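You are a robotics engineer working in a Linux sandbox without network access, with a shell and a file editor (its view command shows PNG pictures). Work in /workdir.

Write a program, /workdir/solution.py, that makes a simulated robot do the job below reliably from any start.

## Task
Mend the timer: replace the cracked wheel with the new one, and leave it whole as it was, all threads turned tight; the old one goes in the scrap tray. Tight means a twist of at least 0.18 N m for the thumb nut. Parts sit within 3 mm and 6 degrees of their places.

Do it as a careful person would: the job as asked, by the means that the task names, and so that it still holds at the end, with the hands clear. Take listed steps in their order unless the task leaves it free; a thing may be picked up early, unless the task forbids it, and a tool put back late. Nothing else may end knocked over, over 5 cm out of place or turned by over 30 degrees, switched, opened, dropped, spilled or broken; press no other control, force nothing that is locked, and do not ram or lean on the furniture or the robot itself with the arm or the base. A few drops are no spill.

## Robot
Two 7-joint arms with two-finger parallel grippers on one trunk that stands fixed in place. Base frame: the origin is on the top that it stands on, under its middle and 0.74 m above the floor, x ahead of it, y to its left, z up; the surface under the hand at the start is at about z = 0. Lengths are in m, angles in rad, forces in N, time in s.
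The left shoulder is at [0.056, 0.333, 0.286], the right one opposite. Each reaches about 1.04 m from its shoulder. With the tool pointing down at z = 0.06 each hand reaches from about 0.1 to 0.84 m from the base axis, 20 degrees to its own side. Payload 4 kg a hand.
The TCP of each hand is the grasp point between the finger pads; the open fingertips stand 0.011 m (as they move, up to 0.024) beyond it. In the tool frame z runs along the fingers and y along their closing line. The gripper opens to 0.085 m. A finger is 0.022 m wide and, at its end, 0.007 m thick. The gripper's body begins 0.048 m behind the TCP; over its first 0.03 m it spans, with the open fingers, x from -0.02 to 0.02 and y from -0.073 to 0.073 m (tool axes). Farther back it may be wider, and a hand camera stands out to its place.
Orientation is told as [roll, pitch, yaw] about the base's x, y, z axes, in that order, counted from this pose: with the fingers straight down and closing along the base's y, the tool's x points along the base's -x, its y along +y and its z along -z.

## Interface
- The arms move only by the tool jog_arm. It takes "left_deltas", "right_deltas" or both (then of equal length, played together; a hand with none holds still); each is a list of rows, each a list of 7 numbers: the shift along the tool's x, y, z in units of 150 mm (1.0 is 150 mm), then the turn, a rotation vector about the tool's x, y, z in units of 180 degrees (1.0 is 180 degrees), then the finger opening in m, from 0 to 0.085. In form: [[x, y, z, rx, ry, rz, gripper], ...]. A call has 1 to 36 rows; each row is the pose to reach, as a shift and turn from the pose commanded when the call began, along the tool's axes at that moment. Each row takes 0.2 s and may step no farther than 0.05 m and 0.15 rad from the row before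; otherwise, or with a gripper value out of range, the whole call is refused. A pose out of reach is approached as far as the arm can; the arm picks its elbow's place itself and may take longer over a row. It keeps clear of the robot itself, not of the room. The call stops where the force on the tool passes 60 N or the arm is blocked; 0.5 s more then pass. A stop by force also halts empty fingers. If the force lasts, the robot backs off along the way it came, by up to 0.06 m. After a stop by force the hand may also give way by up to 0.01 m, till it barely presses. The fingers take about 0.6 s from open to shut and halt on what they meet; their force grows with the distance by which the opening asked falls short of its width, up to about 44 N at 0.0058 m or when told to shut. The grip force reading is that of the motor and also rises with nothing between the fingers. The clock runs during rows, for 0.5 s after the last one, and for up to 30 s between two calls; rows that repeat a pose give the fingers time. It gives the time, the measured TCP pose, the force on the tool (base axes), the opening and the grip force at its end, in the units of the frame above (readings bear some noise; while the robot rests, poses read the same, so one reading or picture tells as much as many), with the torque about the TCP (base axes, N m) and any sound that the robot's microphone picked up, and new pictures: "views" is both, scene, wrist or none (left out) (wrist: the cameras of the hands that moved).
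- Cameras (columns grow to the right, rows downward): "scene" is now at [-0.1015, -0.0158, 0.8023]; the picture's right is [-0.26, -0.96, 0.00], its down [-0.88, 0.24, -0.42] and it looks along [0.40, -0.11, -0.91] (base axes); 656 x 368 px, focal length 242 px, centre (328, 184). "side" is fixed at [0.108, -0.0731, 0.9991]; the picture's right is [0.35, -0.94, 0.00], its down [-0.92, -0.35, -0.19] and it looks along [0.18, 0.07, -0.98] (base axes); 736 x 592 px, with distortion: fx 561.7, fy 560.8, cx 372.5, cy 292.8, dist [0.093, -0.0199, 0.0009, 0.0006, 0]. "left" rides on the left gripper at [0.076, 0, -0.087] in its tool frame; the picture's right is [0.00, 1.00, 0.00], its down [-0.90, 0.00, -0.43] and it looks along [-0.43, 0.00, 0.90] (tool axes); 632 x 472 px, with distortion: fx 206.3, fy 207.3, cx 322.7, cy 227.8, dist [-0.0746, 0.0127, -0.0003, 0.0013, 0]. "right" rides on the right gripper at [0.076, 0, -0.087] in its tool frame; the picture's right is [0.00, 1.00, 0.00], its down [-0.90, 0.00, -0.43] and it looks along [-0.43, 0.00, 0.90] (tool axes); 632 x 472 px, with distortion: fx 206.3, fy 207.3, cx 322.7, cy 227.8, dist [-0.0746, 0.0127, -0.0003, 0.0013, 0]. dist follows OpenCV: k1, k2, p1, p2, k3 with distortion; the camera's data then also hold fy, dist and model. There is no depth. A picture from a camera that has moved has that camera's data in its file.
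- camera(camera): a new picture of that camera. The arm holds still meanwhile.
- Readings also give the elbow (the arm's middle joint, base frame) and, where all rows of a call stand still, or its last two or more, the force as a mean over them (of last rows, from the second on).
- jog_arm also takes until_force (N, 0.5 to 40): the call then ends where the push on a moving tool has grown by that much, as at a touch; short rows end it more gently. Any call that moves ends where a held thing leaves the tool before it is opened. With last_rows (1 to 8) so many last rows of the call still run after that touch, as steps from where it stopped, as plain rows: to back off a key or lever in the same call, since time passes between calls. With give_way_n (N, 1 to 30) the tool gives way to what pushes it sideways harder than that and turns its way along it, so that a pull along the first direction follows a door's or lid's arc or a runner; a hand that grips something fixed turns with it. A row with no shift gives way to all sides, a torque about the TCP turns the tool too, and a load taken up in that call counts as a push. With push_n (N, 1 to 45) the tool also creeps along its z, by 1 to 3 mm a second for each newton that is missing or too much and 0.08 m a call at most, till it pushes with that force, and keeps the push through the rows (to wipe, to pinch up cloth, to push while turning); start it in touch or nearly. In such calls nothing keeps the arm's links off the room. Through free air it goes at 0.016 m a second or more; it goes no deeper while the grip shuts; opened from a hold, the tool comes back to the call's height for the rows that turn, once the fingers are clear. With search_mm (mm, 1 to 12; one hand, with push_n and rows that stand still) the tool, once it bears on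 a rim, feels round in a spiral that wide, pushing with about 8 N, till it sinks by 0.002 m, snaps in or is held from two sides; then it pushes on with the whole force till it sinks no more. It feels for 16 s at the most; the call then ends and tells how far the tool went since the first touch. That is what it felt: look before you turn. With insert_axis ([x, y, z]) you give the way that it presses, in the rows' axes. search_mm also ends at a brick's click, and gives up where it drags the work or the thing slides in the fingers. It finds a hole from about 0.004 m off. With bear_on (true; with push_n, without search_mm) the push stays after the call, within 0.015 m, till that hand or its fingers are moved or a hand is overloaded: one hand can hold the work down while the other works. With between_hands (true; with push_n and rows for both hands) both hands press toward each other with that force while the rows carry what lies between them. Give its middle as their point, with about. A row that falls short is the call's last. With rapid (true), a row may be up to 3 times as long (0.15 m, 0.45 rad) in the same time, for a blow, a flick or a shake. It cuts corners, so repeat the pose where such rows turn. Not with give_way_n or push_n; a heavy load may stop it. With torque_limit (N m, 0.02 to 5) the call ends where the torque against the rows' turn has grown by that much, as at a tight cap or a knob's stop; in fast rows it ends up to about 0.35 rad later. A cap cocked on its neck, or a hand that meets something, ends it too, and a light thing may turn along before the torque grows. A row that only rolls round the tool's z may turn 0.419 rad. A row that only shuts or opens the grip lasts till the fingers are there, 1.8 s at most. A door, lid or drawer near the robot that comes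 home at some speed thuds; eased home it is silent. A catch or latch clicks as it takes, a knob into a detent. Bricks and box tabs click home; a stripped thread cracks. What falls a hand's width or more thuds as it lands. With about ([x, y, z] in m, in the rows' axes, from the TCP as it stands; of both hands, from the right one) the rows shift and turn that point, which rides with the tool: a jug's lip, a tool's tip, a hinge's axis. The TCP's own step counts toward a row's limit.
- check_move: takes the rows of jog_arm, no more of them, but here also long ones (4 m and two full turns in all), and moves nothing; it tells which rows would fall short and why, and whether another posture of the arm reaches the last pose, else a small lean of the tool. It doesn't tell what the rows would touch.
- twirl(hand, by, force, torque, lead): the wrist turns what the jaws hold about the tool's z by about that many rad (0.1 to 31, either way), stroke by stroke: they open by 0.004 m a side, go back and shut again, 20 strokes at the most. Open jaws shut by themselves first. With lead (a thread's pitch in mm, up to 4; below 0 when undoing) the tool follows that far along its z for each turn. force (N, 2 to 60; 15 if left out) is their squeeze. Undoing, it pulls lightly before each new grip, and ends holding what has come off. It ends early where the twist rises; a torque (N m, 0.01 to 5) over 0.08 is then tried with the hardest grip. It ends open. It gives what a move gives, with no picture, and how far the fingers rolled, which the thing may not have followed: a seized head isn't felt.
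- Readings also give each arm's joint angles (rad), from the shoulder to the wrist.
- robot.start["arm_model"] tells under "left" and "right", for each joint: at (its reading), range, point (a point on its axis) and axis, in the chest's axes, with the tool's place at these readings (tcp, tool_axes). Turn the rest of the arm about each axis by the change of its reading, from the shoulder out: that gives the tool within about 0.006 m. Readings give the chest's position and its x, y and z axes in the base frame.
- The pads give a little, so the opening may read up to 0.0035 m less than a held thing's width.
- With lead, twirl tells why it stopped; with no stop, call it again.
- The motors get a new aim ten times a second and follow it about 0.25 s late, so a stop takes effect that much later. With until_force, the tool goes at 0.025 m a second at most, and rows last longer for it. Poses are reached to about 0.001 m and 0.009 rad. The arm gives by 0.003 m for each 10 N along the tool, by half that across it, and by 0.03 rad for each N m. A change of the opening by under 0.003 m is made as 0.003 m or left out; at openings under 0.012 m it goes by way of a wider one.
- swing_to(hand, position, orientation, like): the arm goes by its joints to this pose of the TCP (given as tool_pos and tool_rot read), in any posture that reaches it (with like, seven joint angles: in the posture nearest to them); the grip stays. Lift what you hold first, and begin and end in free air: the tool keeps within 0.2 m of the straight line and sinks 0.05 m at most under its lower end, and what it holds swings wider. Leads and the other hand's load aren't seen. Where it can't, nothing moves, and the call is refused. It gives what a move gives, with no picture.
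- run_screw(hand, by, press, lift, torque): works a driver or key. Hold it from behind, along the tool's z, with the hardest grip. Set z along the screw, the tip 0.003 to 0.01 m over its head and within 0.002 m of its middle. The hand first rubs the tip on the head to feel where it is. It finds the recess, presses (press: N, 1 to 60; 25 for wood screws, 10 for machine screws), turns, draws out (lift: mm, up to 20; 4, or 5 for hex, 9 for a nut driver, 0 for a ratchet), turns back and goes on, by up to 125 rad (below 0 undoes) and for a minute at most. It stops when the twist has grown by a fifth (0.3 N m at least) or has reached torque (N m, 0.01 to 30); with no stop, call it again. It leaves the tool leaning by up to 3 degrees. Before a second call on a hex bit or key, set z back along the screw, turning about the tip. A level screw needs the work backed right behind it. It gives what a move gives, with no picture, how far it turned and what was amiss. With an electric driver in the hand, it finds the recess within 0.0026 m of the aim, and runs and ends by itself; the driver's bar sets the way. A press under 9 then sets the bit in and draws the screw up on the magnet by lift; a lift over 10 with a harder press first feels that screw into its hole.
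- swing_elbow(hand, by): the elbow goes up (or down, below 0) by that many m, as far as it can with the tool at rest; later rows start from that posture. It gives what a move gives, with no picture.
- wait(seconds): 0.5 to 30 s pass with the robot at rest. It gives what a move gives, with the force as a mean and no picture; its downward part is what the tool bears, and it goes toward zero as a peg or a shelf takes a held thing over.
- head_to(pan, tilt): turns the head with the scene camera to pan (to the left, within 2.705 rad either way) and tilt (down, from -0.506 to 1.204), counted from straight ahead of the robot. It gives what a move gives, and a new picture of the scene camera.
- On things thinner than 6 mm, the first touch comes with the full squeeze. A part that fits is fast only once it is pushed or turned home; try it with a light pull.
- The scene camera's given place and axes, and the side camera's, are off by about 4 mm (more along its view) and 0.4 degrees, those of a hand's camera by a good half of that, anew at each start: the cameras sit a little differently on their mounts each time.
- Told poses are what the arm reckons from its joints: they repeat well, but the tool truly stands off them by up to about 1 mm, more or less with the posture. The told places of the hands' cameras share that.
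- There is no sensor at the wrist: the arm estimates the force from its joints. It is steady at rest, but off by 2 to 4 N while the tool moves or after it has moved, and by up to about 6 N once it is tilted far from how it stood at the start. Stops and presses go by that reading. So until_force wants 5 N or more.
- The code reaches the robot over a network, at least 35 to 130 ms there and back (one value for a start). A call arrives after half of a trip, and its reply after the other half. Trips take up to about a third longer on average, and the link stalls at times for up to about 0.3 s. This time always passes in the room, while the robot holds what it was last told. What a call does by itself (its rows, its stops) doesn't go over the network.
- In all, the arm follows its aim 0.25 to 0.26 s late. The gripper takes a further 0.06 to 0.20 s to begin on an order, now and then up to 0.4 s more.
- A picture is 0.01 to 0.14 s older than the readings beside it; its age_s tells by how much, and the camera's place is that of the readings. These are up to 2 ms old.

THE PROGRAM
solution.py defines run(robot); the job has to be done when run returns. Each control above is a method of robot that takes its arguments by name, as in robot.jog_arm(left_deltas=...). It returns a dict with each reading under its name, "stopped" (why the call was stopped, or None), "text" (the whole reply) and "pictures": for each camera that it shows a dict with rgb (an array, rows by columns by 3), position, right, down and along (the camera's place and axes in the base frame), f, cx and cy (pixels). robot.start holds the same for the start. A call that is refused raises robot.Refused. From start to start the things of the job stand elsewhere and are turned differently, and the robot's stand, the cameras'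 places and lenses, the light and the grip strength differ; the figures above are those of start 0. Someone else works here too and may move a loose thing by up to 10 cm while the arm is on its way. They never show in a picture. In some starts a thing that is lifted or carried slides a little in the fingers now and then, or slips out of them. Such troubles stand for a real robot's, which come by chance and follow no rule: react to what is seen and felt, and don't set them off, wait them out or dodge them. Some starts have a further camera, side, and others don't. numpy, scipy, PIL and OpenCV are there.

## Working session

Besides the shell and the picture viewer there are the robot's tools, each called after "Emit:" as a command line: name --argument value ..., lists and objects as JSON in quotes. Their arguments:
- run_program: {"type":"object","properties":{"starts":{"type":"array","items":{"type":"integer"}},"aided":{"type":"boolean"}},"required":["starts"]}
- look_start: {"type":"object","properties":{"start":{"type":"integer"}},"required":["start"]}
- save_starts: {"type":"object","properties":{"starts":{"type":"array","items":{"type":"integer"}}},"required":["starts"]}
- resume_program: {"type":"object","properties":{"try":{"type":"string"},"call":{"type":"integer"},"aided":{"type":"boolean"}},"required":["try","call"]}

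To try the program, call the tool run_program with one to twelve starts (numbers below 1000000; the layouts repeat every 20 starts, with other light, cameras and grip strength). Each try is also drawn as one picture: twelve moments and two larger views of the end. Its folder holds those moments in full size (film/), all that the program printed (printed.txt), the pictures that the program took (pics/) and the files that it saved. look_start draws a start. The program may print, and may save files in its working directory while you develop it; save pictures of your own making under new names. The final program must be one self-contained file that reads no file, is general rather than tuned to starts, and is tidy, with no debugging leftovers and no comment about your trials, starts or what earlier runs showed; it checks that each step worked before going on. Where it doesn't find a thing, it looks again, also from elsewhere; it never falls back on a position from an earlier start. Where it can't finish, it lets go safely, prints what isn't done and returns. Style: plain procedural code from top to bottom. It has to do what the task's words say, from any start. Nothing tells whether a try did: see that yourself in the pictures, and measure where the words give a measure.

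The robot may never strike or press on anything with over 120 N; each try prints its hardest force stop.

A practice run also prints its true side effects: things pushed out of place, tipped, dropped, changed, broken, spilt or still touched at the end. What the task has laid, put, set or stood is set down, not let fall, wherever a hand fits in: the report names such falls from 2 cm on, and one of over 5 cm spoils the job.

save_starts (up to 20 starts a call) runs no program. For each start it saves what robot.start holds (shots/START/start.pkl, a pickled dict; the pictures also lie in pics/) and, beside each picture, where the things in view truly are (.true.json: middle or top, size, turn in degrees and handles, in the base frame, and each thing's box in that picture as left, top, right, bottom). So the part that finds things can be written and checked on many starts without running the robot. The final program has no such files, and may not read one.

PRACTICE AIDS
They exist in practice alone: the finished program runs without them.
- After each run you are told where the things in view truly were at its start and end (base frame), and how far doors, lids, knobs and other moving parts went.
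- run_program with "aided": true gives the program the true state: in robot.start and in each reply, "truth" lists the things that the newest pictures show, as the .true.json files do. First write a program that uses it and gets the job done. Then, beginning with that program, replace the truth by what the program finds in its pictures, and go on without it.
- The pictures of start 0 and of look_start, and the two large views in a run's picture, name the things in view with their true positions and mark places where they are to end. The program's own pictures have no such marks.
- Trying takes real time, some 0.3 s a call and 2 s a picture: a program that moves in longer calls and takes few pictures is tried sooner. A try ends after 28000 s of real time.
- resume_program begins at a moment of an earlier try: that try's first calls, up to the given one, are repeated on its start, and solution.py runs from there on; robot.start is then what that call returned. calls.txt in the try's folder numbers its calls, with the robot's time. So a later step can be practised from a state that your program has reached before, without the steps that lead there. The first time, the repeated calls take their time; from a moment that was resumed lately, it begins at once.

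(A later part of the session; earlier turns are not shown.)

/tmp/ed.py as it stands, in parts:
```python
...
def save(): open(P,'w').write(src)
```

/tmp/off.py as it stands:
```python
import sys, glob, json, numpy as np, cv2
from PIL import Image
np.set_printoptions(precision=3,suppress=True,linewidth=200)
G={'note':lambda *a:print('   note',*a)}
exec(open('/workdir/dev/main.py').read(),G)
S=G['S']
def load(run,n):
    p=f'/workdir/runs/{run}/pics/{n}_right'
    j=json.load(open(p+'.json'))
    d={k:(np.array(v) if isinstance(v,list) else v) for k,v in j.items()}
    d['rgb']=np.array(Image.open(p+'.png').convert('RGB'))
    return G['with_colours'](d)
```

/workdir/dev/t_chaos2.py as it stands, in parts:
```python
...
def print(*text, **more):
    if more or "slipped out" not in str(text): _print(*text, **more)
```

Emit:
run_program --starts '[129,130,131,132,133,134,135,138,139,141,146,156]'

```text
start 129: the program ran to its end; ended at 954 s after 454 calls; force stops 0; side effects: none; picture: runs/036_start129/film.png
truly, at the start (base frame, m): timer bridge middle [0.29, 0.15, 0.05], turned -90.0 degrees; ratchet gear middle [0.29, 0.195, 0.037], turned -90.0 degrees; new wheel middle [0.197, -0.118, 0.007], turned -20.0 degrees; timer gear middle [0.29, 0.103, 0.037], turned -90.0 degrees; thumb nut middle [0.29, 0.23, 0.061], turned -90.0 degrees; thumb nut middle [0.29, 0.07, 0.061], turned -90.0 degrees; winding knob middle [0.29, 0.15, 0.066], turned -90.0 degrees; cracked wheel middle [0.29, 0.15, 0.037], turned -90.0 degrees; meter scrap top [0.32, -0.18, 0.004], turned -90.0 degrees; leaflet middle [0.534, 0.153, 0.133], turned -97.0 degrees; scrap tray middle [0.32, -0.18, 0.015], turned -90.0 degrees; token timer chassis middle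 [0.29, 0.15, 0.034], turned -90.0 degrees
truly, at the end (base frame, m): timer bridge middle [0.291, 0.149, 0.05], turned -90.0 degrees; ratchet gear middle [0.29, 0.194, 0.037], turned -90.0 degrees; new wheel middle [0.291, 0.149, 0.037], turned -89.0 degrees; timer gear middle [0.291, 0.102, 0.037], turned -90.0 degrees; thumb nut middle [0.29, 0.229, 0.061], turned 173.0 degrees; thumb nut middle [0.291, 0.069, 0.061], turned -109.0 degrees; winding knob middle [0.29, 0.149, 0.066], turned -90.0 degrees; cracked wheel middle [0.32, -0.18, 0.011], turned -8.0 degrees; meter scrap top [0.32, -0.18, 0.004], turned -90.0 degrees; scrap tray middle [0.32, -0.18, 0.015], turned -90.0 degrees; leaflet middle [0.534, 0.153, 0.133], turned -97.0 degrees; porch mug middle [0.65, -0.4, 0.048], turned 50.0 degrees; repairs book middle [0.65, 0.67, 0.007], turned -10.0 degrees
screw the right nut on: the fingers did not close on the right nut
The timer is mended.

start 130: the program ran to its end; ended at 927 s after 407 calls; force stops 0; side effects: none; picture: runs/036_start130/film.png
truly, at the start (base frame, m): timer bridge middle [0.29, 0.1, 0.05], turned -90.0 degrees; new wheel middle [0.43, 0.087, 0.007], turned 86.0 degrees; timer gear middle [0.29, 0.053, 0.037], turned -90.0 degrees; thumb nut middle [0.29, 0.18, 0.061], turned -90.0 degrees; thumb nut middle [0.29, 0.02, 0.061], turned -90.0 degrees; winding knob middle [0.29, 0.1, 0.066], turned -90.0 degrees; cracked wheel middle [0.29, 0.1, 0.037], turned -90.0 degrees; meter scrap top [0.306, -0.198, 0.004], turned -131.0 degrees; scrap tray middle [0.306, -0.198, 0.015], turned -131.0 degrees; leaflet middle [0.635, 0.236, 0.133], turned -94.0 degrees; token timer chassis middle [0.29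, 0.1, 0.034], turned -90.0 degrees
truly, at the end (base frame, m): timer bridge middle [0.292, 0.099, 0.05], turned -90.0 degrees; new wheel middle [0.292, 0.099, 0.037], turned 90.0 degrees; thumb nut middle [0.291, 0.179, 0.061], turned 149.0 degrees; thumb nut middle [0.292, 0.019, 0.061], turned -163.0 degrees; winding knob middle [0.291, 0.099, 0.066], turned -90.0 degrees; cracked wheel middle [0.308, -0.198, 0.011], turned -41.0 degrees; meter scrap top [0.306, -0.198, 0.004], turned -131.0 degrees; scrap tray middle [0.306, -0.198, 0.015], turned -131.0 degrees; token timer chassis middle [0.291, 0.099, 0.034], turned -90.0 degrees; repairs book middle [0.65, 0.62, 0.007], turned -10.0 degrees
The timer is mended.

start 131: the program ran to its end; ended at 912 s after 407 calls; force stops 0; side effects: none; picture: runs/036_start131/film.png
truly, at the start (base frame, m): timer bridge middle [0.29, 0.15, 0.05], turned -90.0 degrees; new wheel middle [0.28, -0.012, 0.007], turned -61.0 degrees; thumb nut middle [0.29, 0.23, 0.061], turned -90.0 degrees; thumb nut middle [0.29, 0.07, 0.061], turned -90.0 degrees; winding knob middle [0.29, 0.15, 0.066], turned -90.0 degrees; cracked wheel middle [0.29, 0.15, 0.037], turned -90.0 degrees; meter scrap top [0.32, -0.18, 0.004], turned -90.0 degrees; scrap tray middle [0.32, -0.18, 0.015], turned -90.0 degrees; leaflet middle [0.551, 0.211, 0.133], turned -102.0 degrees; token timer chassis middle [0.29, 0.15, 0.034], turned -90.0 degrees
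truly, at the end (base frame, m): timer bridge middle [0.289, 0.149, 0.05], turned -90.0 degrees; new wheel middle [0.289, 0.149, 0.037], turned -89.0 degrees; thumb nut middle [0.29, 0.229, 0.061], turned 131.0 degrees; thumb nut middle [0.289, 0.069, 0.061], turned 131.0 degrees; winding knob middle [0.289, 0.149, 0.066], turned -91.0 degrees; cracked wheel middle [0.318, -0.179, 0.011], turned 5.0 degrees; meter scrap top [0.32, -0.18, 0.004], turned -90.0 degrees; scrap tray middle [0.32, -0.18, 0.015], turned -90.0 degrees; repairs book middle [0.65, 0.67, 0.007], turned -10.0 degrees; porch mug middle [0.65, -0.4, 0.048], turned 50.0 degrees
The timer is mended.

start 132: the program ran to its end; ended at 901 s after 412 calls; force stops 0; side effects: none; picture: runs/036_start132/film.png
truly, at the start (base frame, m): timer bridge middle [0.24, 0.05, 0.05], turned -90.0 degrees; ratchet gear middle [0.24, 0.095, 0.037], turned -90.0 degrees; new wheel middle [0.376, 0.038, 0.007], turned 94.0 degrees; timer gear middle [0.24, 0.003, 0.037], turned -90.0 degrees; thumb nut middle [0.24, 0.13, 0.061], turned -90.0 degrees; thumb nut middle [0.24, -0.03, 0.061], turned -90.0 degrees; winding knob middle [0.24, 0.05, 0.066], turned -90.0 degrees; cracked wheel middle [0.24, 0.05, 0.037], turned -90.0 degrees; meter scrap top [0.177, -0.137, 0.004], turned 179.0 degrees; leaflet middle [0.525, 0.078, 0.133], turned -89.0 degrees; token timer chassis middle [0.24, 0.05, 0.034], turned -90.0 degrees; scrap tray middle [0.177, -0.137, 0.015], turned 179.0 degrees; repairs book middle [0.6, 0.57, 0.007], turned -10.0 degrees
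truly, at the end (base frame, m): timer bridge middle [0.238, 0.05, 0.05], turned -91.0 degrees; ratchet gear middle [0.239, 0.095, 0.037], turned -91.0 degrees; new wheel middle [0.239, 0.05, 0.037], turned 90.0 degrees; timer gear middle [0.238, 0.003, 0.037], turned -91.0 degrees; thumb nut middle [0.24, 0.13, 0.061], turned 130.0 degrees; thumb nut middle [0.238, -0.03, 0.061], turned 172.0 degrees; winding knob middle [0.239, 0.05, 0.066], turned -90.0 degrees; cracked wheel middle [0.176, -0.138, 0.011], turned -91.0 degrees; meter scrap top [0.177, -0.137, 0.004], turned 179.0 degrees; leaflet middle [0.525, 0.078, 0.133], turned -89.0 degrees; scrap tray middle [0.177, -0.137, 0.015], turned 179.0 degrees; repairs book middle [0.6, 0.57, 0.007], turned -10.0 degrees; token timer chassis middle [0.239, 0.05, 0.034], turned -91.0 degrees
The timer is mended.

start 133: the program ran to its end; ended at 981 s after 416 calls; force stops 0; side effects: none; picture: runs/036_start133/film.png
truly, at the start (base frame, m): timer bridge middle [0.24, 0.15, 0.05], turned -90.0 degrees; ratchet gear middle [0.24, 0.195, 0.037], turned -90.0 degrees; new wheel middle [0.275, -0.056, 0.007], turned 73.0 degrees; timer gear middle [0.24, 0.103, 0.037], turned -90.0 degrees; thumb nut middle [0.24, 0.23, 0.061], turned -90.0 degrees; thumb nut middle [0.24, 0.07, 0.061], turned -90.0 degrees; winding knob middle [0.24, 0.15, 0.066], turned -90.0 degrees; cracked wheel middle [0.24, 0.15, 0.037], turned -90.0 degrees; meter scrap top [0.27, -0.18, 0.004], turned -90.0 degrees; leaflet middle [0.51, 0.068, 0.133], turned -99.0 degrees; scrap tray middle [0.27, -0.18, 0.015], turned -90.0 degrees; token timer chassis middle [0.24, 0.15, 0.034], turned -90.0 degrees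; repairs book middle [0.6, 0.67, 0.007], turned -10.0 degrees
truly, at the end (base frame, m): timer bridge middle [0.24, 0.15, 0.05], turned -90.0 degrees; ratchet gear middle [0.24, 0.195, 0.037], turned -90.0 degrees; new wheel middle [0.24, 0.15, 0.037], turned 90.0 degrees; timer gear middle [0.24, 0.103, 0.037], turned -90.0 degrees; thumb nut middle [0.24, 0.23, 0.061], turned 145.0 degrees; thumb nut middle [0.24, 0.07, 0.061], turned 125.0 degrees; winding knob middle [0.24, 0.15, 0.066], turned -89.0 degrees; cracked wheel middle [0.27, -0.18, 0.011], turned 0.0 degrees; meter scrap top [0.27, -0.18, 0.004], turned -90.0 degrees; leaflet middle [0.51, 0.068, 0.133], turned -99.0 degrees; scrap tray middle [0.27, -0.18, 0.015], turned -90.0 degrees; repairs book middle [0.6, 0.67, 0.007], turned -10.0 degrees; porch mug middle [0.6, -0.4, 0.048], turned 50.0 degrees
The timer is mended.

start 134: the program ran to its end; ended at 920 s after 426 calls; force stops 0; side effects: none; picture: runs/036_start134/film.png
truly, at the start (base frame, m): timer bridge middle [0.29, 0.1, 0.05], turned -90.0 degrees; new wheel middle [0.327, -0.085, 0.007], turned 128.0 degrees; timer gear middle [0.29, 0.053, 0.037], turned -90.0 degrees; thumb nut middle [0.29, 0.18, 0.061], turned -90.0 degrees; thumb nut middle [0.29, 0.02, 0.061], turned -90.0 degrees; winding knob middle [0.29, 0.1, 0.066], turned -90.0 degrees; cracked wheel middle [0.29, 0.1, 0.037], turned -90.0 degrees; meter scrap top [0.32, -0.23, 0.004], turned -90.0 degrees; leaflet middle [0.533, 0.027, 0.133], turned -91.0 degrees; scrap tray middle [0.32, -0.23, 0.015], turned -90.0 degrees; token timer chassis middle [0.29, 0.1, 0.034], turned -90.0 degrees; porch mug middle [0.65, -0.45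, 0.048], turned 50.0 degrees
truly, at the end (base frame, m): timer bridge middle [0.288, 0.1, 0.05], turned -91.0 degrees; new wheel middle [0.288, 0.099, 0.037], turned 90.0 degrees; timer gear middle [0.288, 0.052, 0.037], turned -90.0 degrees; thumb nut middle [0.289, 0.179, 0.061], turned 139.0 degrees; thumb nut middle [0.288, 0.019, 0.061], turned 129.0 degrees; winding knob middle [0.288, 0.099, 0.066], turned -90.0 degrees; cracked wheel middle [0.319, -0.23, 0.011], turned 0.0 degrees; meter scrap top [0.32, -0.23, 0.004], turned -90.0 degrees; leaflet middle [0.533, 0.027, 0.133], turned -91.0 degrees; scrap tray middle [0.32, -0.23, 0.015], turned -90.0 degrees; token timer chassis middle [0.288, 0.099, 0.034], turned -90.0 degrees; repairs book middle [0.65, 0.62, 0.007], turned -10.0 degrees
The timer is mended.

start 135: the program ran to its end; ended at 956 s after 445 calls; force stops 0; side effects: none; picture: runs/036_start135/film.png
truly, at the start (base frame, m): timer bridge middle [0.19, 0.2, 0.05], turned -90.0 degrees; ratchet gear middle [0.19, 0.245, 0.037], turned -90.0 degrees; new wheel middle [0.251, 0.011, 0.007], turned 48.0 degrees; timer gear middle [0.19, 0.153, 0.037], turned -90.0 degrees; thumb nut middle [0.19, 0.28, 0.061], turned -90.0 degrees; thumb nut middle [0.19, 0.12, 0.061], turned -90.0 degrees; winding knob middle [0.19, 0.2, 0.066], turned -90.0 degrees; cracked wheel middle [0.19, 0.2, 0.037], turned -90.0 degrees; meter scrap top [0.22, -0.13, 0.004], turned -90.0 degrees; leaflet middle [0.463, 0.081, 0.133], turned -92.0 degrees; repairs book middle [0.55, 0.72, 0.007], turned -10.0 degrees; scrap tray middle [0.22, -0.13, 0.015], turned -90.0 degrees; token timer chassis middle [0.19, 0.2, 0.034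], turned -90.0 degrees
truly, at the end (base frame, m): timer bridge middle [0.191, 0.2, 0.05], turned -87.0 degrees; ratchet gear middle [0.188, 0.245, 0.037], turned -87.0 degrees; new wheel middle [0.19, 0.2, 0.037], turned 92.0 degrees; timer gear middle [0.192, 0.153, 0.037], turned -87.0 degrees; thumb nut middle [0.186, 0.28, 0.061], turned 137.0 degrees; thumb nut middle [0.194, 0.12, 0.061], turned 131.0 degrees; winding knob middle [0.19, 0.2, 0.066], turned -90.0 degrees; cracked wheel middle [0.222, -0.129, 0.011], turned -1.0 degrees; meter scrap top [0.22, -0.13, 0.004], turned -90.0 degrees; leaflet middle [0.463, 0.081, 0.133], turned -92.0 degrees; porch mug middle [0.55, -0.35, 0.048], turned 50.0 degrees; scrap tray middle [0.22, -0.13, 0.015], turned -90.0 degrees; repairs book middle [0.55, 0.72, 0.007], turned -10.0 degrees
The timer is mended.

start 138: the program ran to its end; ended at 887 s after 415 calls; force stops 0; side effects: none; picture: runs/036_start138/film.png
truly, at the start (base frame, m): timer bridge middle [0.29, 0.1, 0.05], turned -90.0 degrees; ratchet gear middle [0.29, 0.145, 0.037], turned -90.0 degrees; new wheel middle [0.321, -0.061, 0.007], turned -123.0 degrees; timer gear middle [0.29, 0.053, 0.037], turned -90.0 degrees; thumb nut middle [0.29, 0.18, 0.061], turned -90.0 degrees; thumb nut middle [0.29, 0.02, 0.061], turned -90.0 degrees; winding knob middle [0.29, 0.1, 0.066], turned -90.0 degrees; cracked wheel middle [0.29, 0.1, 0.037], turned -90.0 degrees; meter scrap top [0.32, -0.23, 0.004], turned -90.0 degrees; leaflet middle [0.547, 0.02, 0.133], turned -98.0 degrees; scrap tray middle [0.32, -0.23, 0.015], turned -90.0 degrees; token timer chassis middle [0.29, 0.1, 0.034], turned -90.0 degrees
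truly, at the end (base frame, m): timer bridge middle [0.293, 0.1, 0.05], turned -90.0 degrees; ratchet gear middle [0.291, 0.144, 0.037], turned -90.0 degrees; new wheel middle [0.292, 0.099, 0.037], turned -91.0 degrees; timer gear middle [0.292, 0.052, 0.037], turned -90.0 degrees; thumb nut middle [0.291, 0.179, 0.061], turned 147.0 degrees; thumb nut middle [0.292, 0.019, 0.061], turned -164.0 degrees; winding knob middle [0.292, 0.099, 0.066], turned -90.0 degrees; cracked wheel middle [0.32, -0.23, 0.011], turned 0.0 degrees; meter scrap top [0.32, -0.23, 0.004], turned -90.0 degrees; leaflet middle [0.547, 0.02, 0.133], turned -98.0 degrees; scrap tray middle [0.32, -0.23, 0.015], turned -90.0 degrees; token timer chassis middle [0.292, 0.099, 0.034], turned -90.0 degrees; repairs book middle [0.65, 0.62, 0.007], turned -10.0 degrees
The timer is mended.

start 139: the program ran to its end; ended at 918 s after 412 calls; force stops 0; side effects: none; picture: runs/036_start139/film.png
truly, at the start (base frame, m): timer bridge middle [0.29, 0.1, 0.05], turned -90.0 degrees; ratchet gear middle [0.29, 0.145, 0.037], turned -90.0 degrees; new wheel middle [0.206, -0.11, 0.007], turned -58.0 degrees; timer gear middle [0.29, 0.053, 0.037], turned -90.0 degrees; thumb nut middle [0.29, 0.18, 0.061], turned -90.0 degrees; thumb nut middle [0.29, 0.02, 0.061], turned -90.0 degrees; winding knob middle [0.29, 0.1, 0.066], turned -90.0 degrees; cracked wheel middle [0.29, 0.1, 0.037], turned -90.0 degrees; meter scrap top [0.32, -0.23, 0.004], turned -90.0 degrees; leaflet middle [0.58, 0.165, 0.133], turned -109.0 degrees; token timer chassis middle [0.29, 0.1, 0.034], turned -90.0 degrees; scrap tray middle [0.32, -0.23, 0.015], turned -90.0 degrees
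truly, at the end (base frame, m): timer bridge middle [0.289, 0.1, 0.05], turned -89.0 degrees; ratchet gear middle [0.288, 0.145, 0.037], turned -89.0 degrees; new wheel middle [0.289, 0.1, 0.037], turned -88.0 degrees; timer gear middle [0.289, 0.053, 0.037], turned -89.0 degrees; thumb nut middle [0.288, 0.18, 0.061], turned 146.0 degrees; thumb nut middle [0.29, 0.02, 0.061], turned 126.0 degrees; winding knob middle [0.289, 0.1, 0.066], turned -93.0 degrees; cracked wheel middle [0.319, -0.23, 0.011], turned -5.0 degrees; meter scrap top [0.32, -0.23, 0.004], turned -90.0 degrees; scrap tray middle [0.32, -0.23, 0.015], turned -90.0 degrees; token timer chassis middle [0.289, 0.1, 0.034], turned -89.0 degrees; leaflet middle [0.58, 0.165, 0.133], turned -109.0 degrees; repairs book middle [0.65, 0.62, 0.007], turned -10.0 degrees
The timer is mended.

start 141: the program ran to its end; ended at 906 s after 405 calls; force stops 0; side effects: none; picture: runs/036_start141/film.png
truly, at the start (base frame, m): timer bridge middle [0.29, 0.1, 0.05], turned -90.0 degrees; new wheel middle [0.274, -0.071, 0.007], turned 118.0 degrees; timer gear middle [0.29, 0.053, 0.037], turned -90.0 degrees; thumb nut middle [0.29, 0.18, 0.061], turned -90.0 degrees; thumb nut middle [0.29, 0.02, 0.061], turned -90.0 degrees; winding knob middle [0.29, 0.1, 0.066], turned -90.0 degrees; cracked wheel middle [0.29, 0.1, 0.037], turned -90.0 degrees; meter scrap top [0.32, -0.23, 0.004], turned -90.0 degrees; leaflet middle [0.521, 0.179, 0.133], turned -84.0 degrees; scrap tray middle [0.32, -0.23, 0.015], turned -90.0 degrees; token timer chassis middle [0.29, 0.1, 0.034], turned -90.0 degrees; repairs book middle [0.65, 0.62, 0.007], turned -10.0 degrees
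truly, at the end (base frame, m): timer bridge middle [0.288, 0.1, 0.05], turned -89.0 degrees; new wheel middle [0.289, 0.099, 0.037], turned 91.0 degrees; timer gear middle [0.29, 0.052, 0.037], turned -89.0 degrees; thumb nut middle [0.288, 0.179, 0.061], turned 149.0 degrees; thumb nut middle [0.29, 0.019, 0.061], turned 126.0 degrees; winding knob middle [0.289, 0.099, 0.066], turned -90.0 degrees; cracked wheel middle [0.319, -0.229, 0.011], turned 0.0 degrees; meter scrap top [0.32, -0.23, 0.004], turned -90.0 degrees; scrap tray middle [0.32, -0.23, 0.015], turned -90.0 degrees; leaflet middle [0.521, 0.179, 0.133], turned -84.0 degrees; token timer chassis middle [0.289, 0.099, 0.034], turned -89.0 degrees; repairs book middle [0.65, 0.62, 0.007], turned -10.0 degrees
The timer is mended.

start 146: the program ran to its end; ended at 904 s after 408 calls; force stops 0; side effects: none; picture: runs/036_start146/film.png
truly, at the start (base frame, m): timer bridge middle [0.24, 0.1, 0.05], turned -90.0 degrees; new wheel middle [0.121, 0.054, 0.007], turned 138.0 degrees; thumb nut middle [0.24, 0.18, 0.061], turned -90.0 degrees; thumb nut middle [0.24, 0.02, 0.061], turned -90.0 degrees; winding knob middle [0.24, 0.1, 0.066], turned -90.0 degrees; cracked wheel middle [0.24, 0.1, 0.037], turned -90.0 degrees; meter scrap top [0.185, -0.172, 0.004], turned -8.0 degrees; leaflet middle [0.472, 0.018, 0.133], turned -84.0 degrees; token timer chassis middle [0.24, 0.1, 0.034], turned -90.0 degrees; repairs book middle [0.6, 0.62, 0.007], turned -10.0 degrees; scrap tray middle [0.185, -0.172, 0.015], turned -8.0 degrees
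truly, at the end (base frame, m): timer bridge middle [0.242, 0.099, 0.05], turned -90.0 degrees; new wheel middle [0.241, 0.1, 0.037], turned 90.0 degrees; thumb nut middle [0.241, 0.179, 0.061], turned -164.0 degrees; thumb nut middle [0.241, 0.019, 0.061], turned 172.0 degrees; winding knob middle [0.241, 0.099, 0.066], turned -90.0 degrees; cracked wheel middle [0.183, -0.174, 0.011], turned -100.0 degrees; meter scrap top [0.185, -0.172, 0.004], turned -8.0 degrees; leaflet middle [0.472, 0.018, 0.133], turned -84.0 degrees; scrap tray middle [0.185, -0.172, 0.015], turned -8.0 degrees; repairs book middle [0.6, 0.62, 0.007], turned -10.0 degrees; token timer chassis middle [0.241, 0.099, 0.034], turned -90.0 degrees
The timer is mended.

start 156: the program ran to its end; ended at 912 s after 404 calls; force stops 0; side effects: none; picture: runs/036_start156/film.png
truly, at the start (base frame, m): timer bridge middle [0.19, 0.1, 0.05], turned -90.0 degrees; new wheel middle [0.257, -0.088, 0.007], turned 93.0 degrees; timer gear middle [0.19, 0.053, 0.037], turned -90.0 degrees; thumb nut middle [0.19, 0.18, 0.061], turned -90.0 degrees; thumb nut middle [0.19, 0.02, 0.061], turned -90.0 degrees; winding knob middle [0.19, 0.1, 0.066], turned -90.0 degrees; cracked wheel middle [0.19, 0.1, 0.037], turned -90.0 degrees; meter scrap top [0.13, -0.142, 0.004], turned -149.0 degrees; leaflet middle [0.447, 0.07, 0.133], turned -105.0 degrees; token timer chassis middle [0.19, 0.1, 0.034], turned -90.0 degrees; scrap tray middle [0.13, -0.142, 0.015], turned -149.0 degrees; repairs book middle [0.55, 0.62, 0.007], turned -10.0 degrees
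truly, at the end (base frame, m): timer bridge middle [0.189, 0.1, 0.05], turned -90.0 degrees; ratchet gear middle [0.19, 0.145, 0.037], turned -90.0 degrees; new wheel middle [0.19, 0.1, 0.037], turned 90.0 degrees; timer gear middle [0.19, 0.053, 0.037], turned -90.0 degrees; thumb nut middle [0.19, 0.18, 0.061], turned 135.0 degrees; thumb nut middle [0.189, 0.02, 0.061], turned 133.0 degrees; winding knob middle [0.19, 0.1, 0.066], turned -90.0 degrees; cracked wheel middle [0.129, -0.144, 0.011], turned -60.0 degrees; meter scrap top [0.13, -0.142, 0.004], turned -149.0 degrees; leaflet middle [0.447, 0.07, 0.133], turned -105.0 degrees; repairs book middle [0.55, 0.62, 0.007], turned -10.0 degrees; scrap tray middle [0.13, -0.142, 0.015], turned -149.0 degrees; porch mug middle [0.55, -0.45, 0.048], turned 50.0 degrees
The timer is mended.
```

```bash
cd /workdir && cmp solution.py dev/final_v4.py && echo "solution.py is the tried build"; for d in runs/036_*; do echo "$d: $(tr '\n' '|' < $d/printed.txt) twirl calls: $(grep -c twirl $d/calls.txt)"; done; ls runs/036_start129 | head; head -3 runs/036_start129/calls.txt | cut -c1-250; grep twirl runs/036_start129/calls.txt | cut -c1-300; grep -n "camera\|twirl" runs/036_start129/calls.txt | tail -32 | cut -c1-110; ls runs/036_start129/pics | grep png | tail -24
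```

```text
solution.py is the tried build
runs/036_start129: screw the right nut on: the fingers did not close on the right nut|The timer is mended.| twirl calls: 2
runs/036_start130: The timer is mended.| twirl calls: 3
runs/036_start131: The timer is mended.| twirl calls: 2
runs/036_start132: The timer is mended.| twirl calls: 2
runs/036_start133: The timer is mended.| twirl calls: 3
runs/036_start134: The timer is mended.| twirl calls: 2
runs/036_start135: The timer is mended.| twirl calls: 2
runs/036_start138: The timer is mended.| twirl calls: 2
runs/036_start139: The timer is mended.| twirl calls: 3
runs/036_start141: The timer is mended.| twirl calls: 2
runs/036_start146: The timer is mended.| twirl calls: 2
runs/036_start156: The timer is mended.| twirl calls: 2
calls.txt
film
film.png
pics
printed.txt
solution.py
1 1.0 s jog_arm
2 2.2 s jog_arm
3 4.7 s jog_arm
302 644.5 s twirl
399 875.7 s twirl
222:222 451.9 s camera
232:232 468.4 s camera
244:244 486.6 s camera
247:247 492.9 s camera
249:249 495.6 s camera
251:251 498.2 s camera
254:254 504.4 s camera
257:257 510.7 s camera
267:267 524.8 s camera
302:302 644.5 s twirl
305:305 647.4 s camera
308:308 653.6 s camera
310:310 656.9 s camera
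312:312 659.4 s camera
315:315 665.6 s camera
317:317 670.0 s camera
328:328 684.8 s camera
330:330 687.3 s camera
333:333 693.6 s camera
335:335 696.9 s camera
350:350 726.8 s camera
352:352 729.3 s camera
355:355 735.5 s camera
357:357 738.9 s camera
367:367 753.2 s camera
399:399 875.7 s twirl
402:402 878.5 s camera
405:405 884.7 s camera
407:407 887.2 s camera
409:409 889.8 s camera
412:412 896.0 s camera
423:423 914.7 s camera
296_right.png
299_right.png
310_right.png
352_right.png
355_right.png
357_right.png
359_right.png
362_right.png
364_right.png
376_right.png
378_right.png
381_right.png
383_right.png
399_right.png
401_right.png
404_right.png
406_right.png
416_right.png
454_right.png
457_right.png
459_right.png
461_right.png
464_right.png
475_right.png
```

View /workdir/runs/036_start129/film.png

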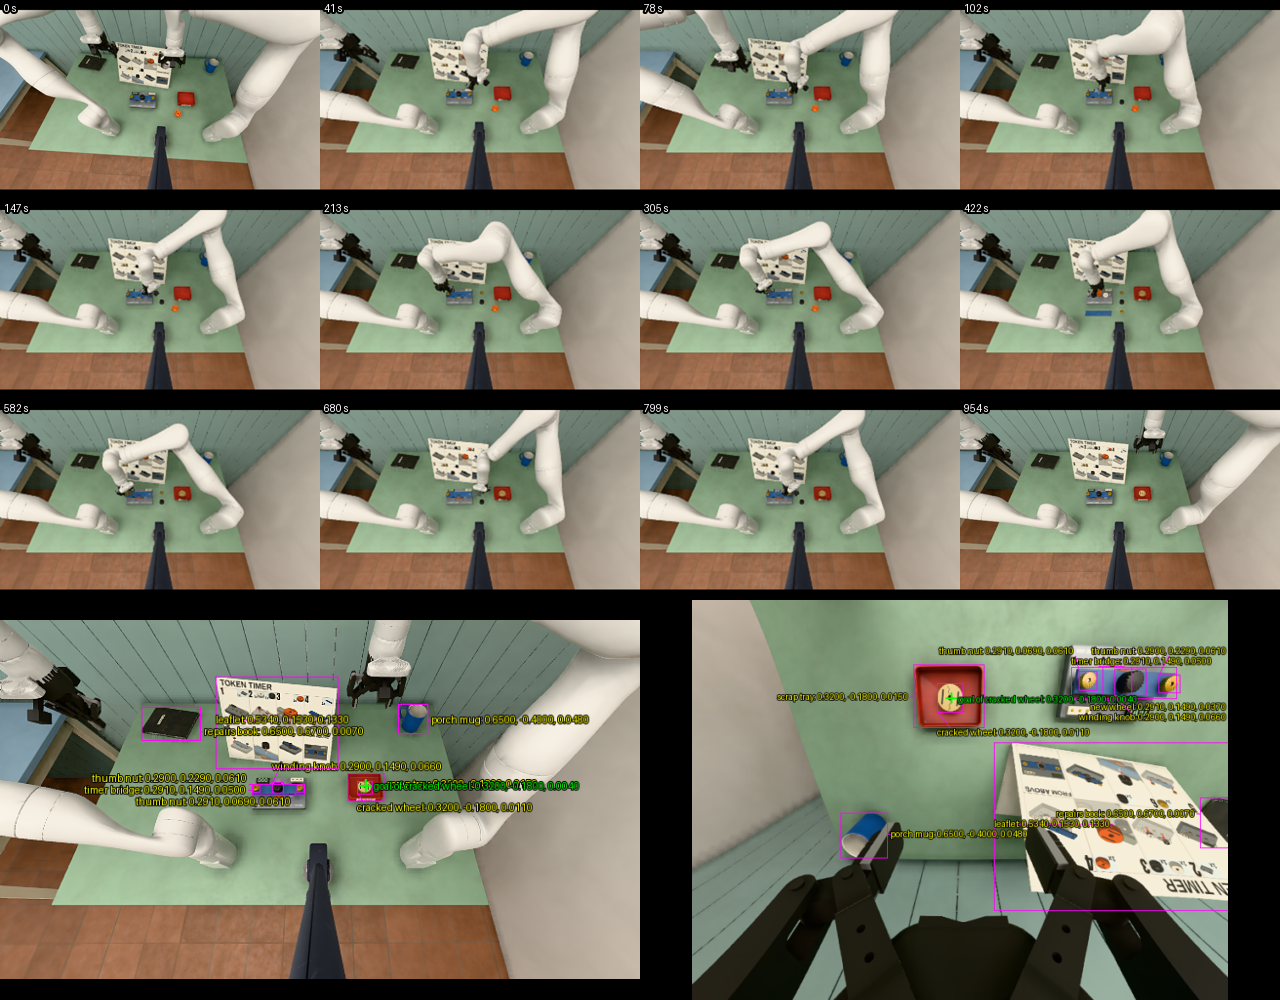

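```bash
cd /workdir && cat > /tmp/d8.py <<'EOF'
exec(open('/tmp/off.py').read())
G['note']=lambda *a:None
S['failures']=0
ims=[]
for n in ('357','359','362','364','376','378','381','383','399'):
    pic=load('036_start129',n)
    print(n,pic['position'],[b['at'][:2] for b in G['patches'](pic,G['NUT'],0.007) if b['on_table']])
    ims.append(pic['rgb'].astype(np.uint8))
Image.fromarray(np.vstack([np.hstack(ims[i:i+3]) for i in (0,3,6)])).save('/tmp/m.png')
EOF
python /tmp/d8.py; sed -n 308,350p runs/036_start129/calls.txt | tr '\n' ';'
```

```text
357 [ 0.305 -0.021  0.407] [array([ 0.33 , -0.023]), array([0.286, 0.271])]
359 [ 0.256 -0.022  0.196] [array([ 0.333, -0.023])]
362 [ 0.407 -0.022  0.196] [array([ 0.328, -0.018])]
364 [ 0.332 -0.022  0.196] [array([ 0.329, -0.021])]
376 [ 0.304 -0.022  0.406] [array([ 0.356, -0.075]), array([0.287, 0.271])]
378 [ 0.281 -0.074  0.197] [array([ 0.358, -0.073])]
381 [ 0.433 -0.074  0.196] [array([ 0.352, -0.069])]
383 [ 0.356 -0.073  0.197] [array([ 0.354, -0.071])]
399 [ 0.304 -0.009  0.407] [array([ 0.33 , -0.014]), array([0.288, 0.269])]
308 653.6 s camera;309 656.8 s jog_arm;310 656.9 s camera;311 659.3 s jog_arm;312 659.4 s camera;313 662.4 s jog_arm;314 665.6 s jog_arm;315 665.6 s camera;316 669.9 s jog_arm;317 670.0 s camera;318 671.5 s jog_arm;319 672.2 s jog_arm;320 676.0 s jog_arm;321 676.8 s jog_arm;322 677.5 s jog_arm;323 678.3 s jog_arm;324 679.5 s jog_arm;325 680.4 s jog_arm;326 682.4 s jog_arm;327 684.8 s jog_arm;328 684.8 s camera;329 687.3 s jog_arm;330 687.3 s camera;331 690.3 s jog_arm;332 693.5 s jog_arm;333 693.6 s camera;334 696.8 s jog_arm;335 696.9 s camera;336 698.2 s jog_arm;337 702.3 s jog_arm;338 703.7 s jog_arm;339 705.4 s jog_arm;340 706.1 s jog_arm;341 707.9 s jog_arm;342 709.2 s jog_arm;343 712.2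 s jog_arm;344 717.0 s jog_arm;345 719.6 s jog_arm;346 720.9 s jog_arm;347 722.2 s jog_arm;348 724.4 s jog_arm;349 726.7 s jog_arm;350 726.8 s camera;
```

View /tmp/m.png

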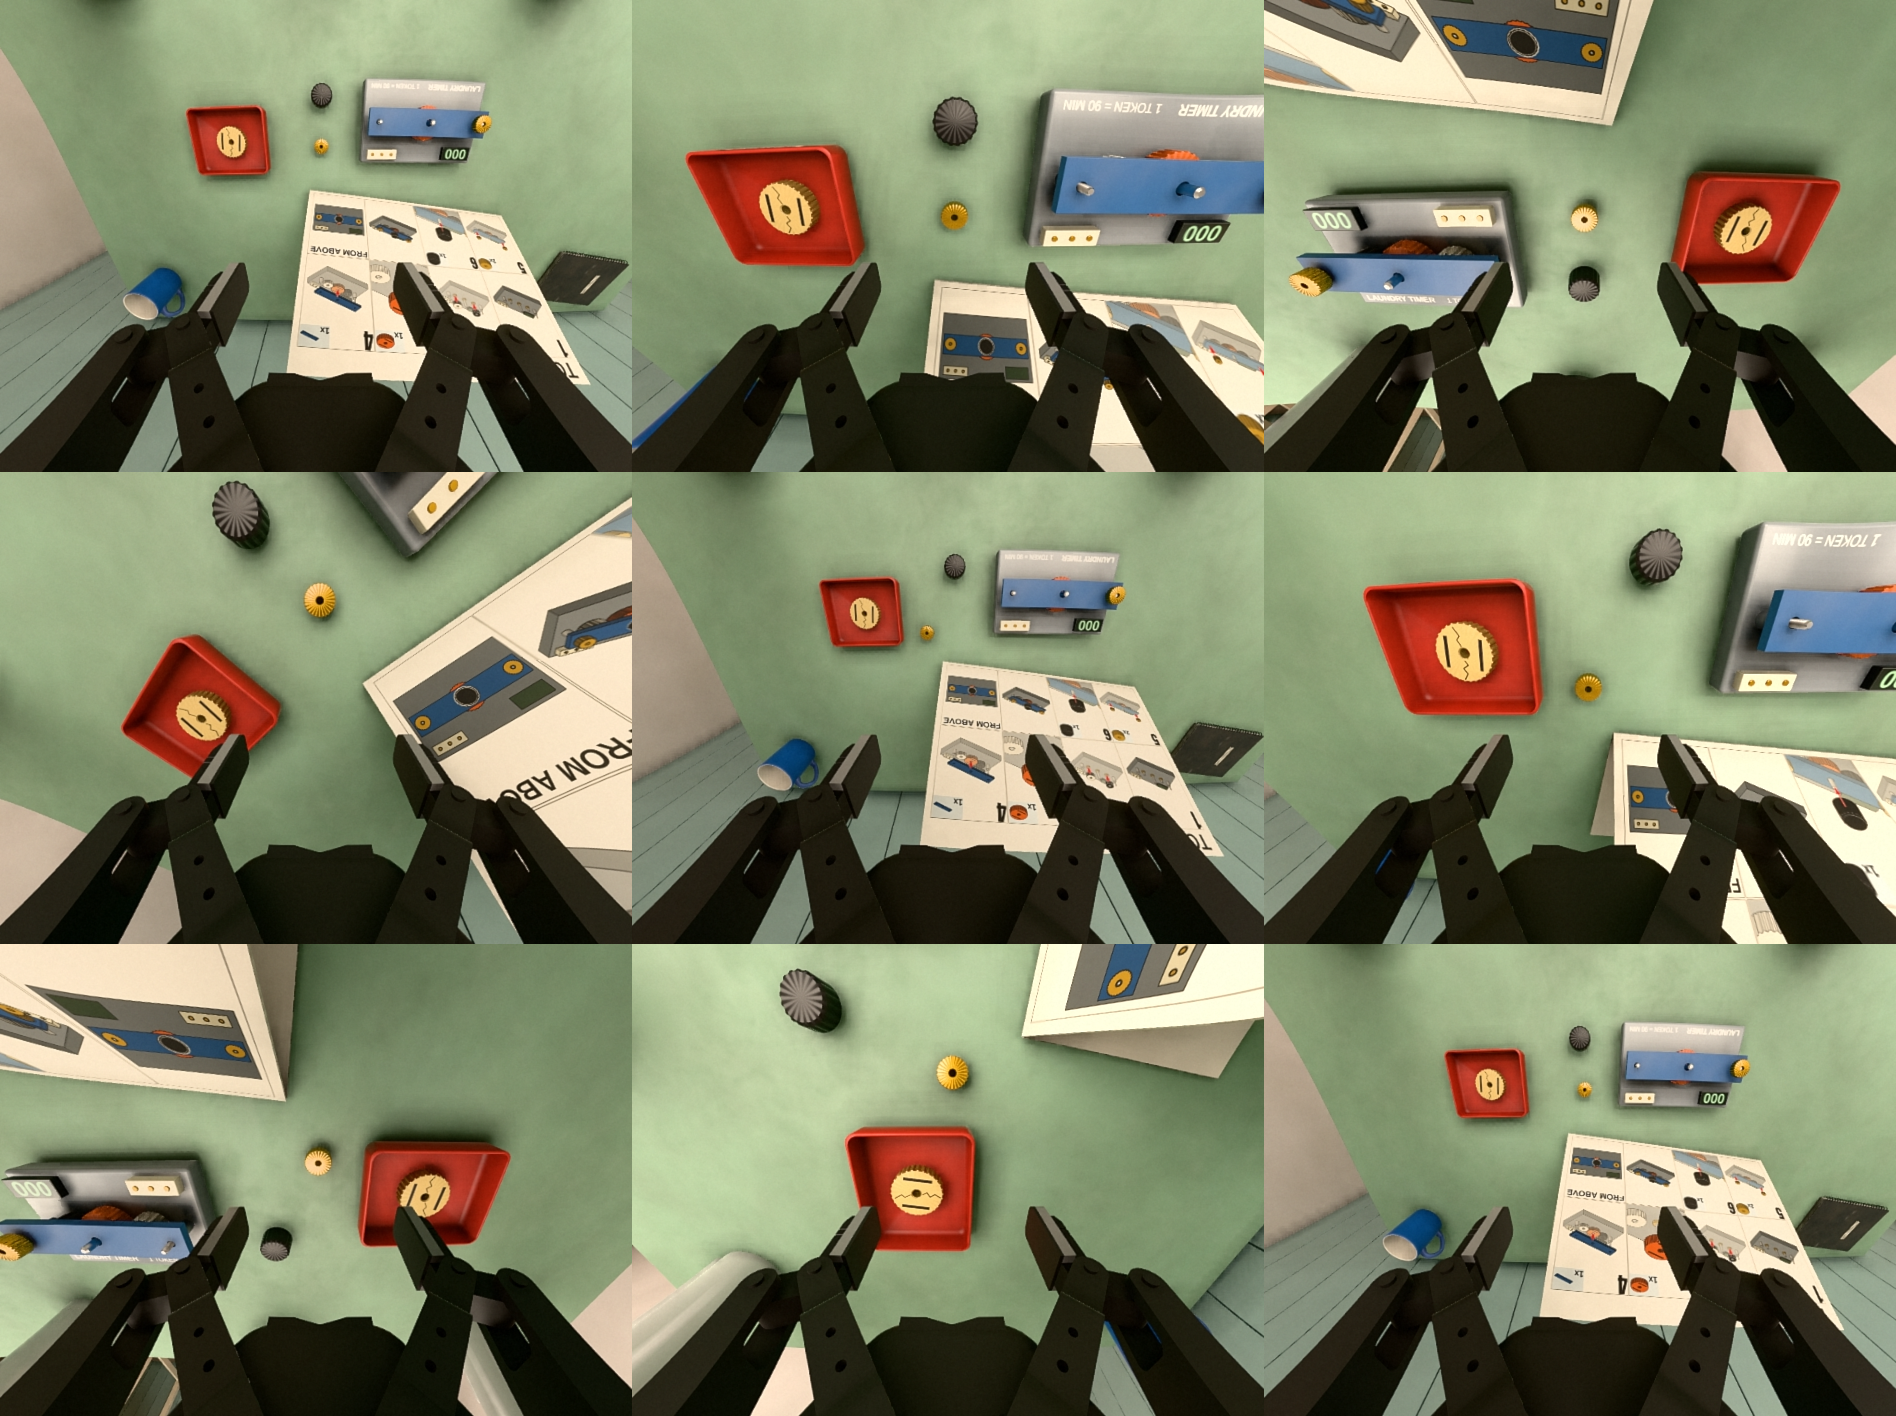

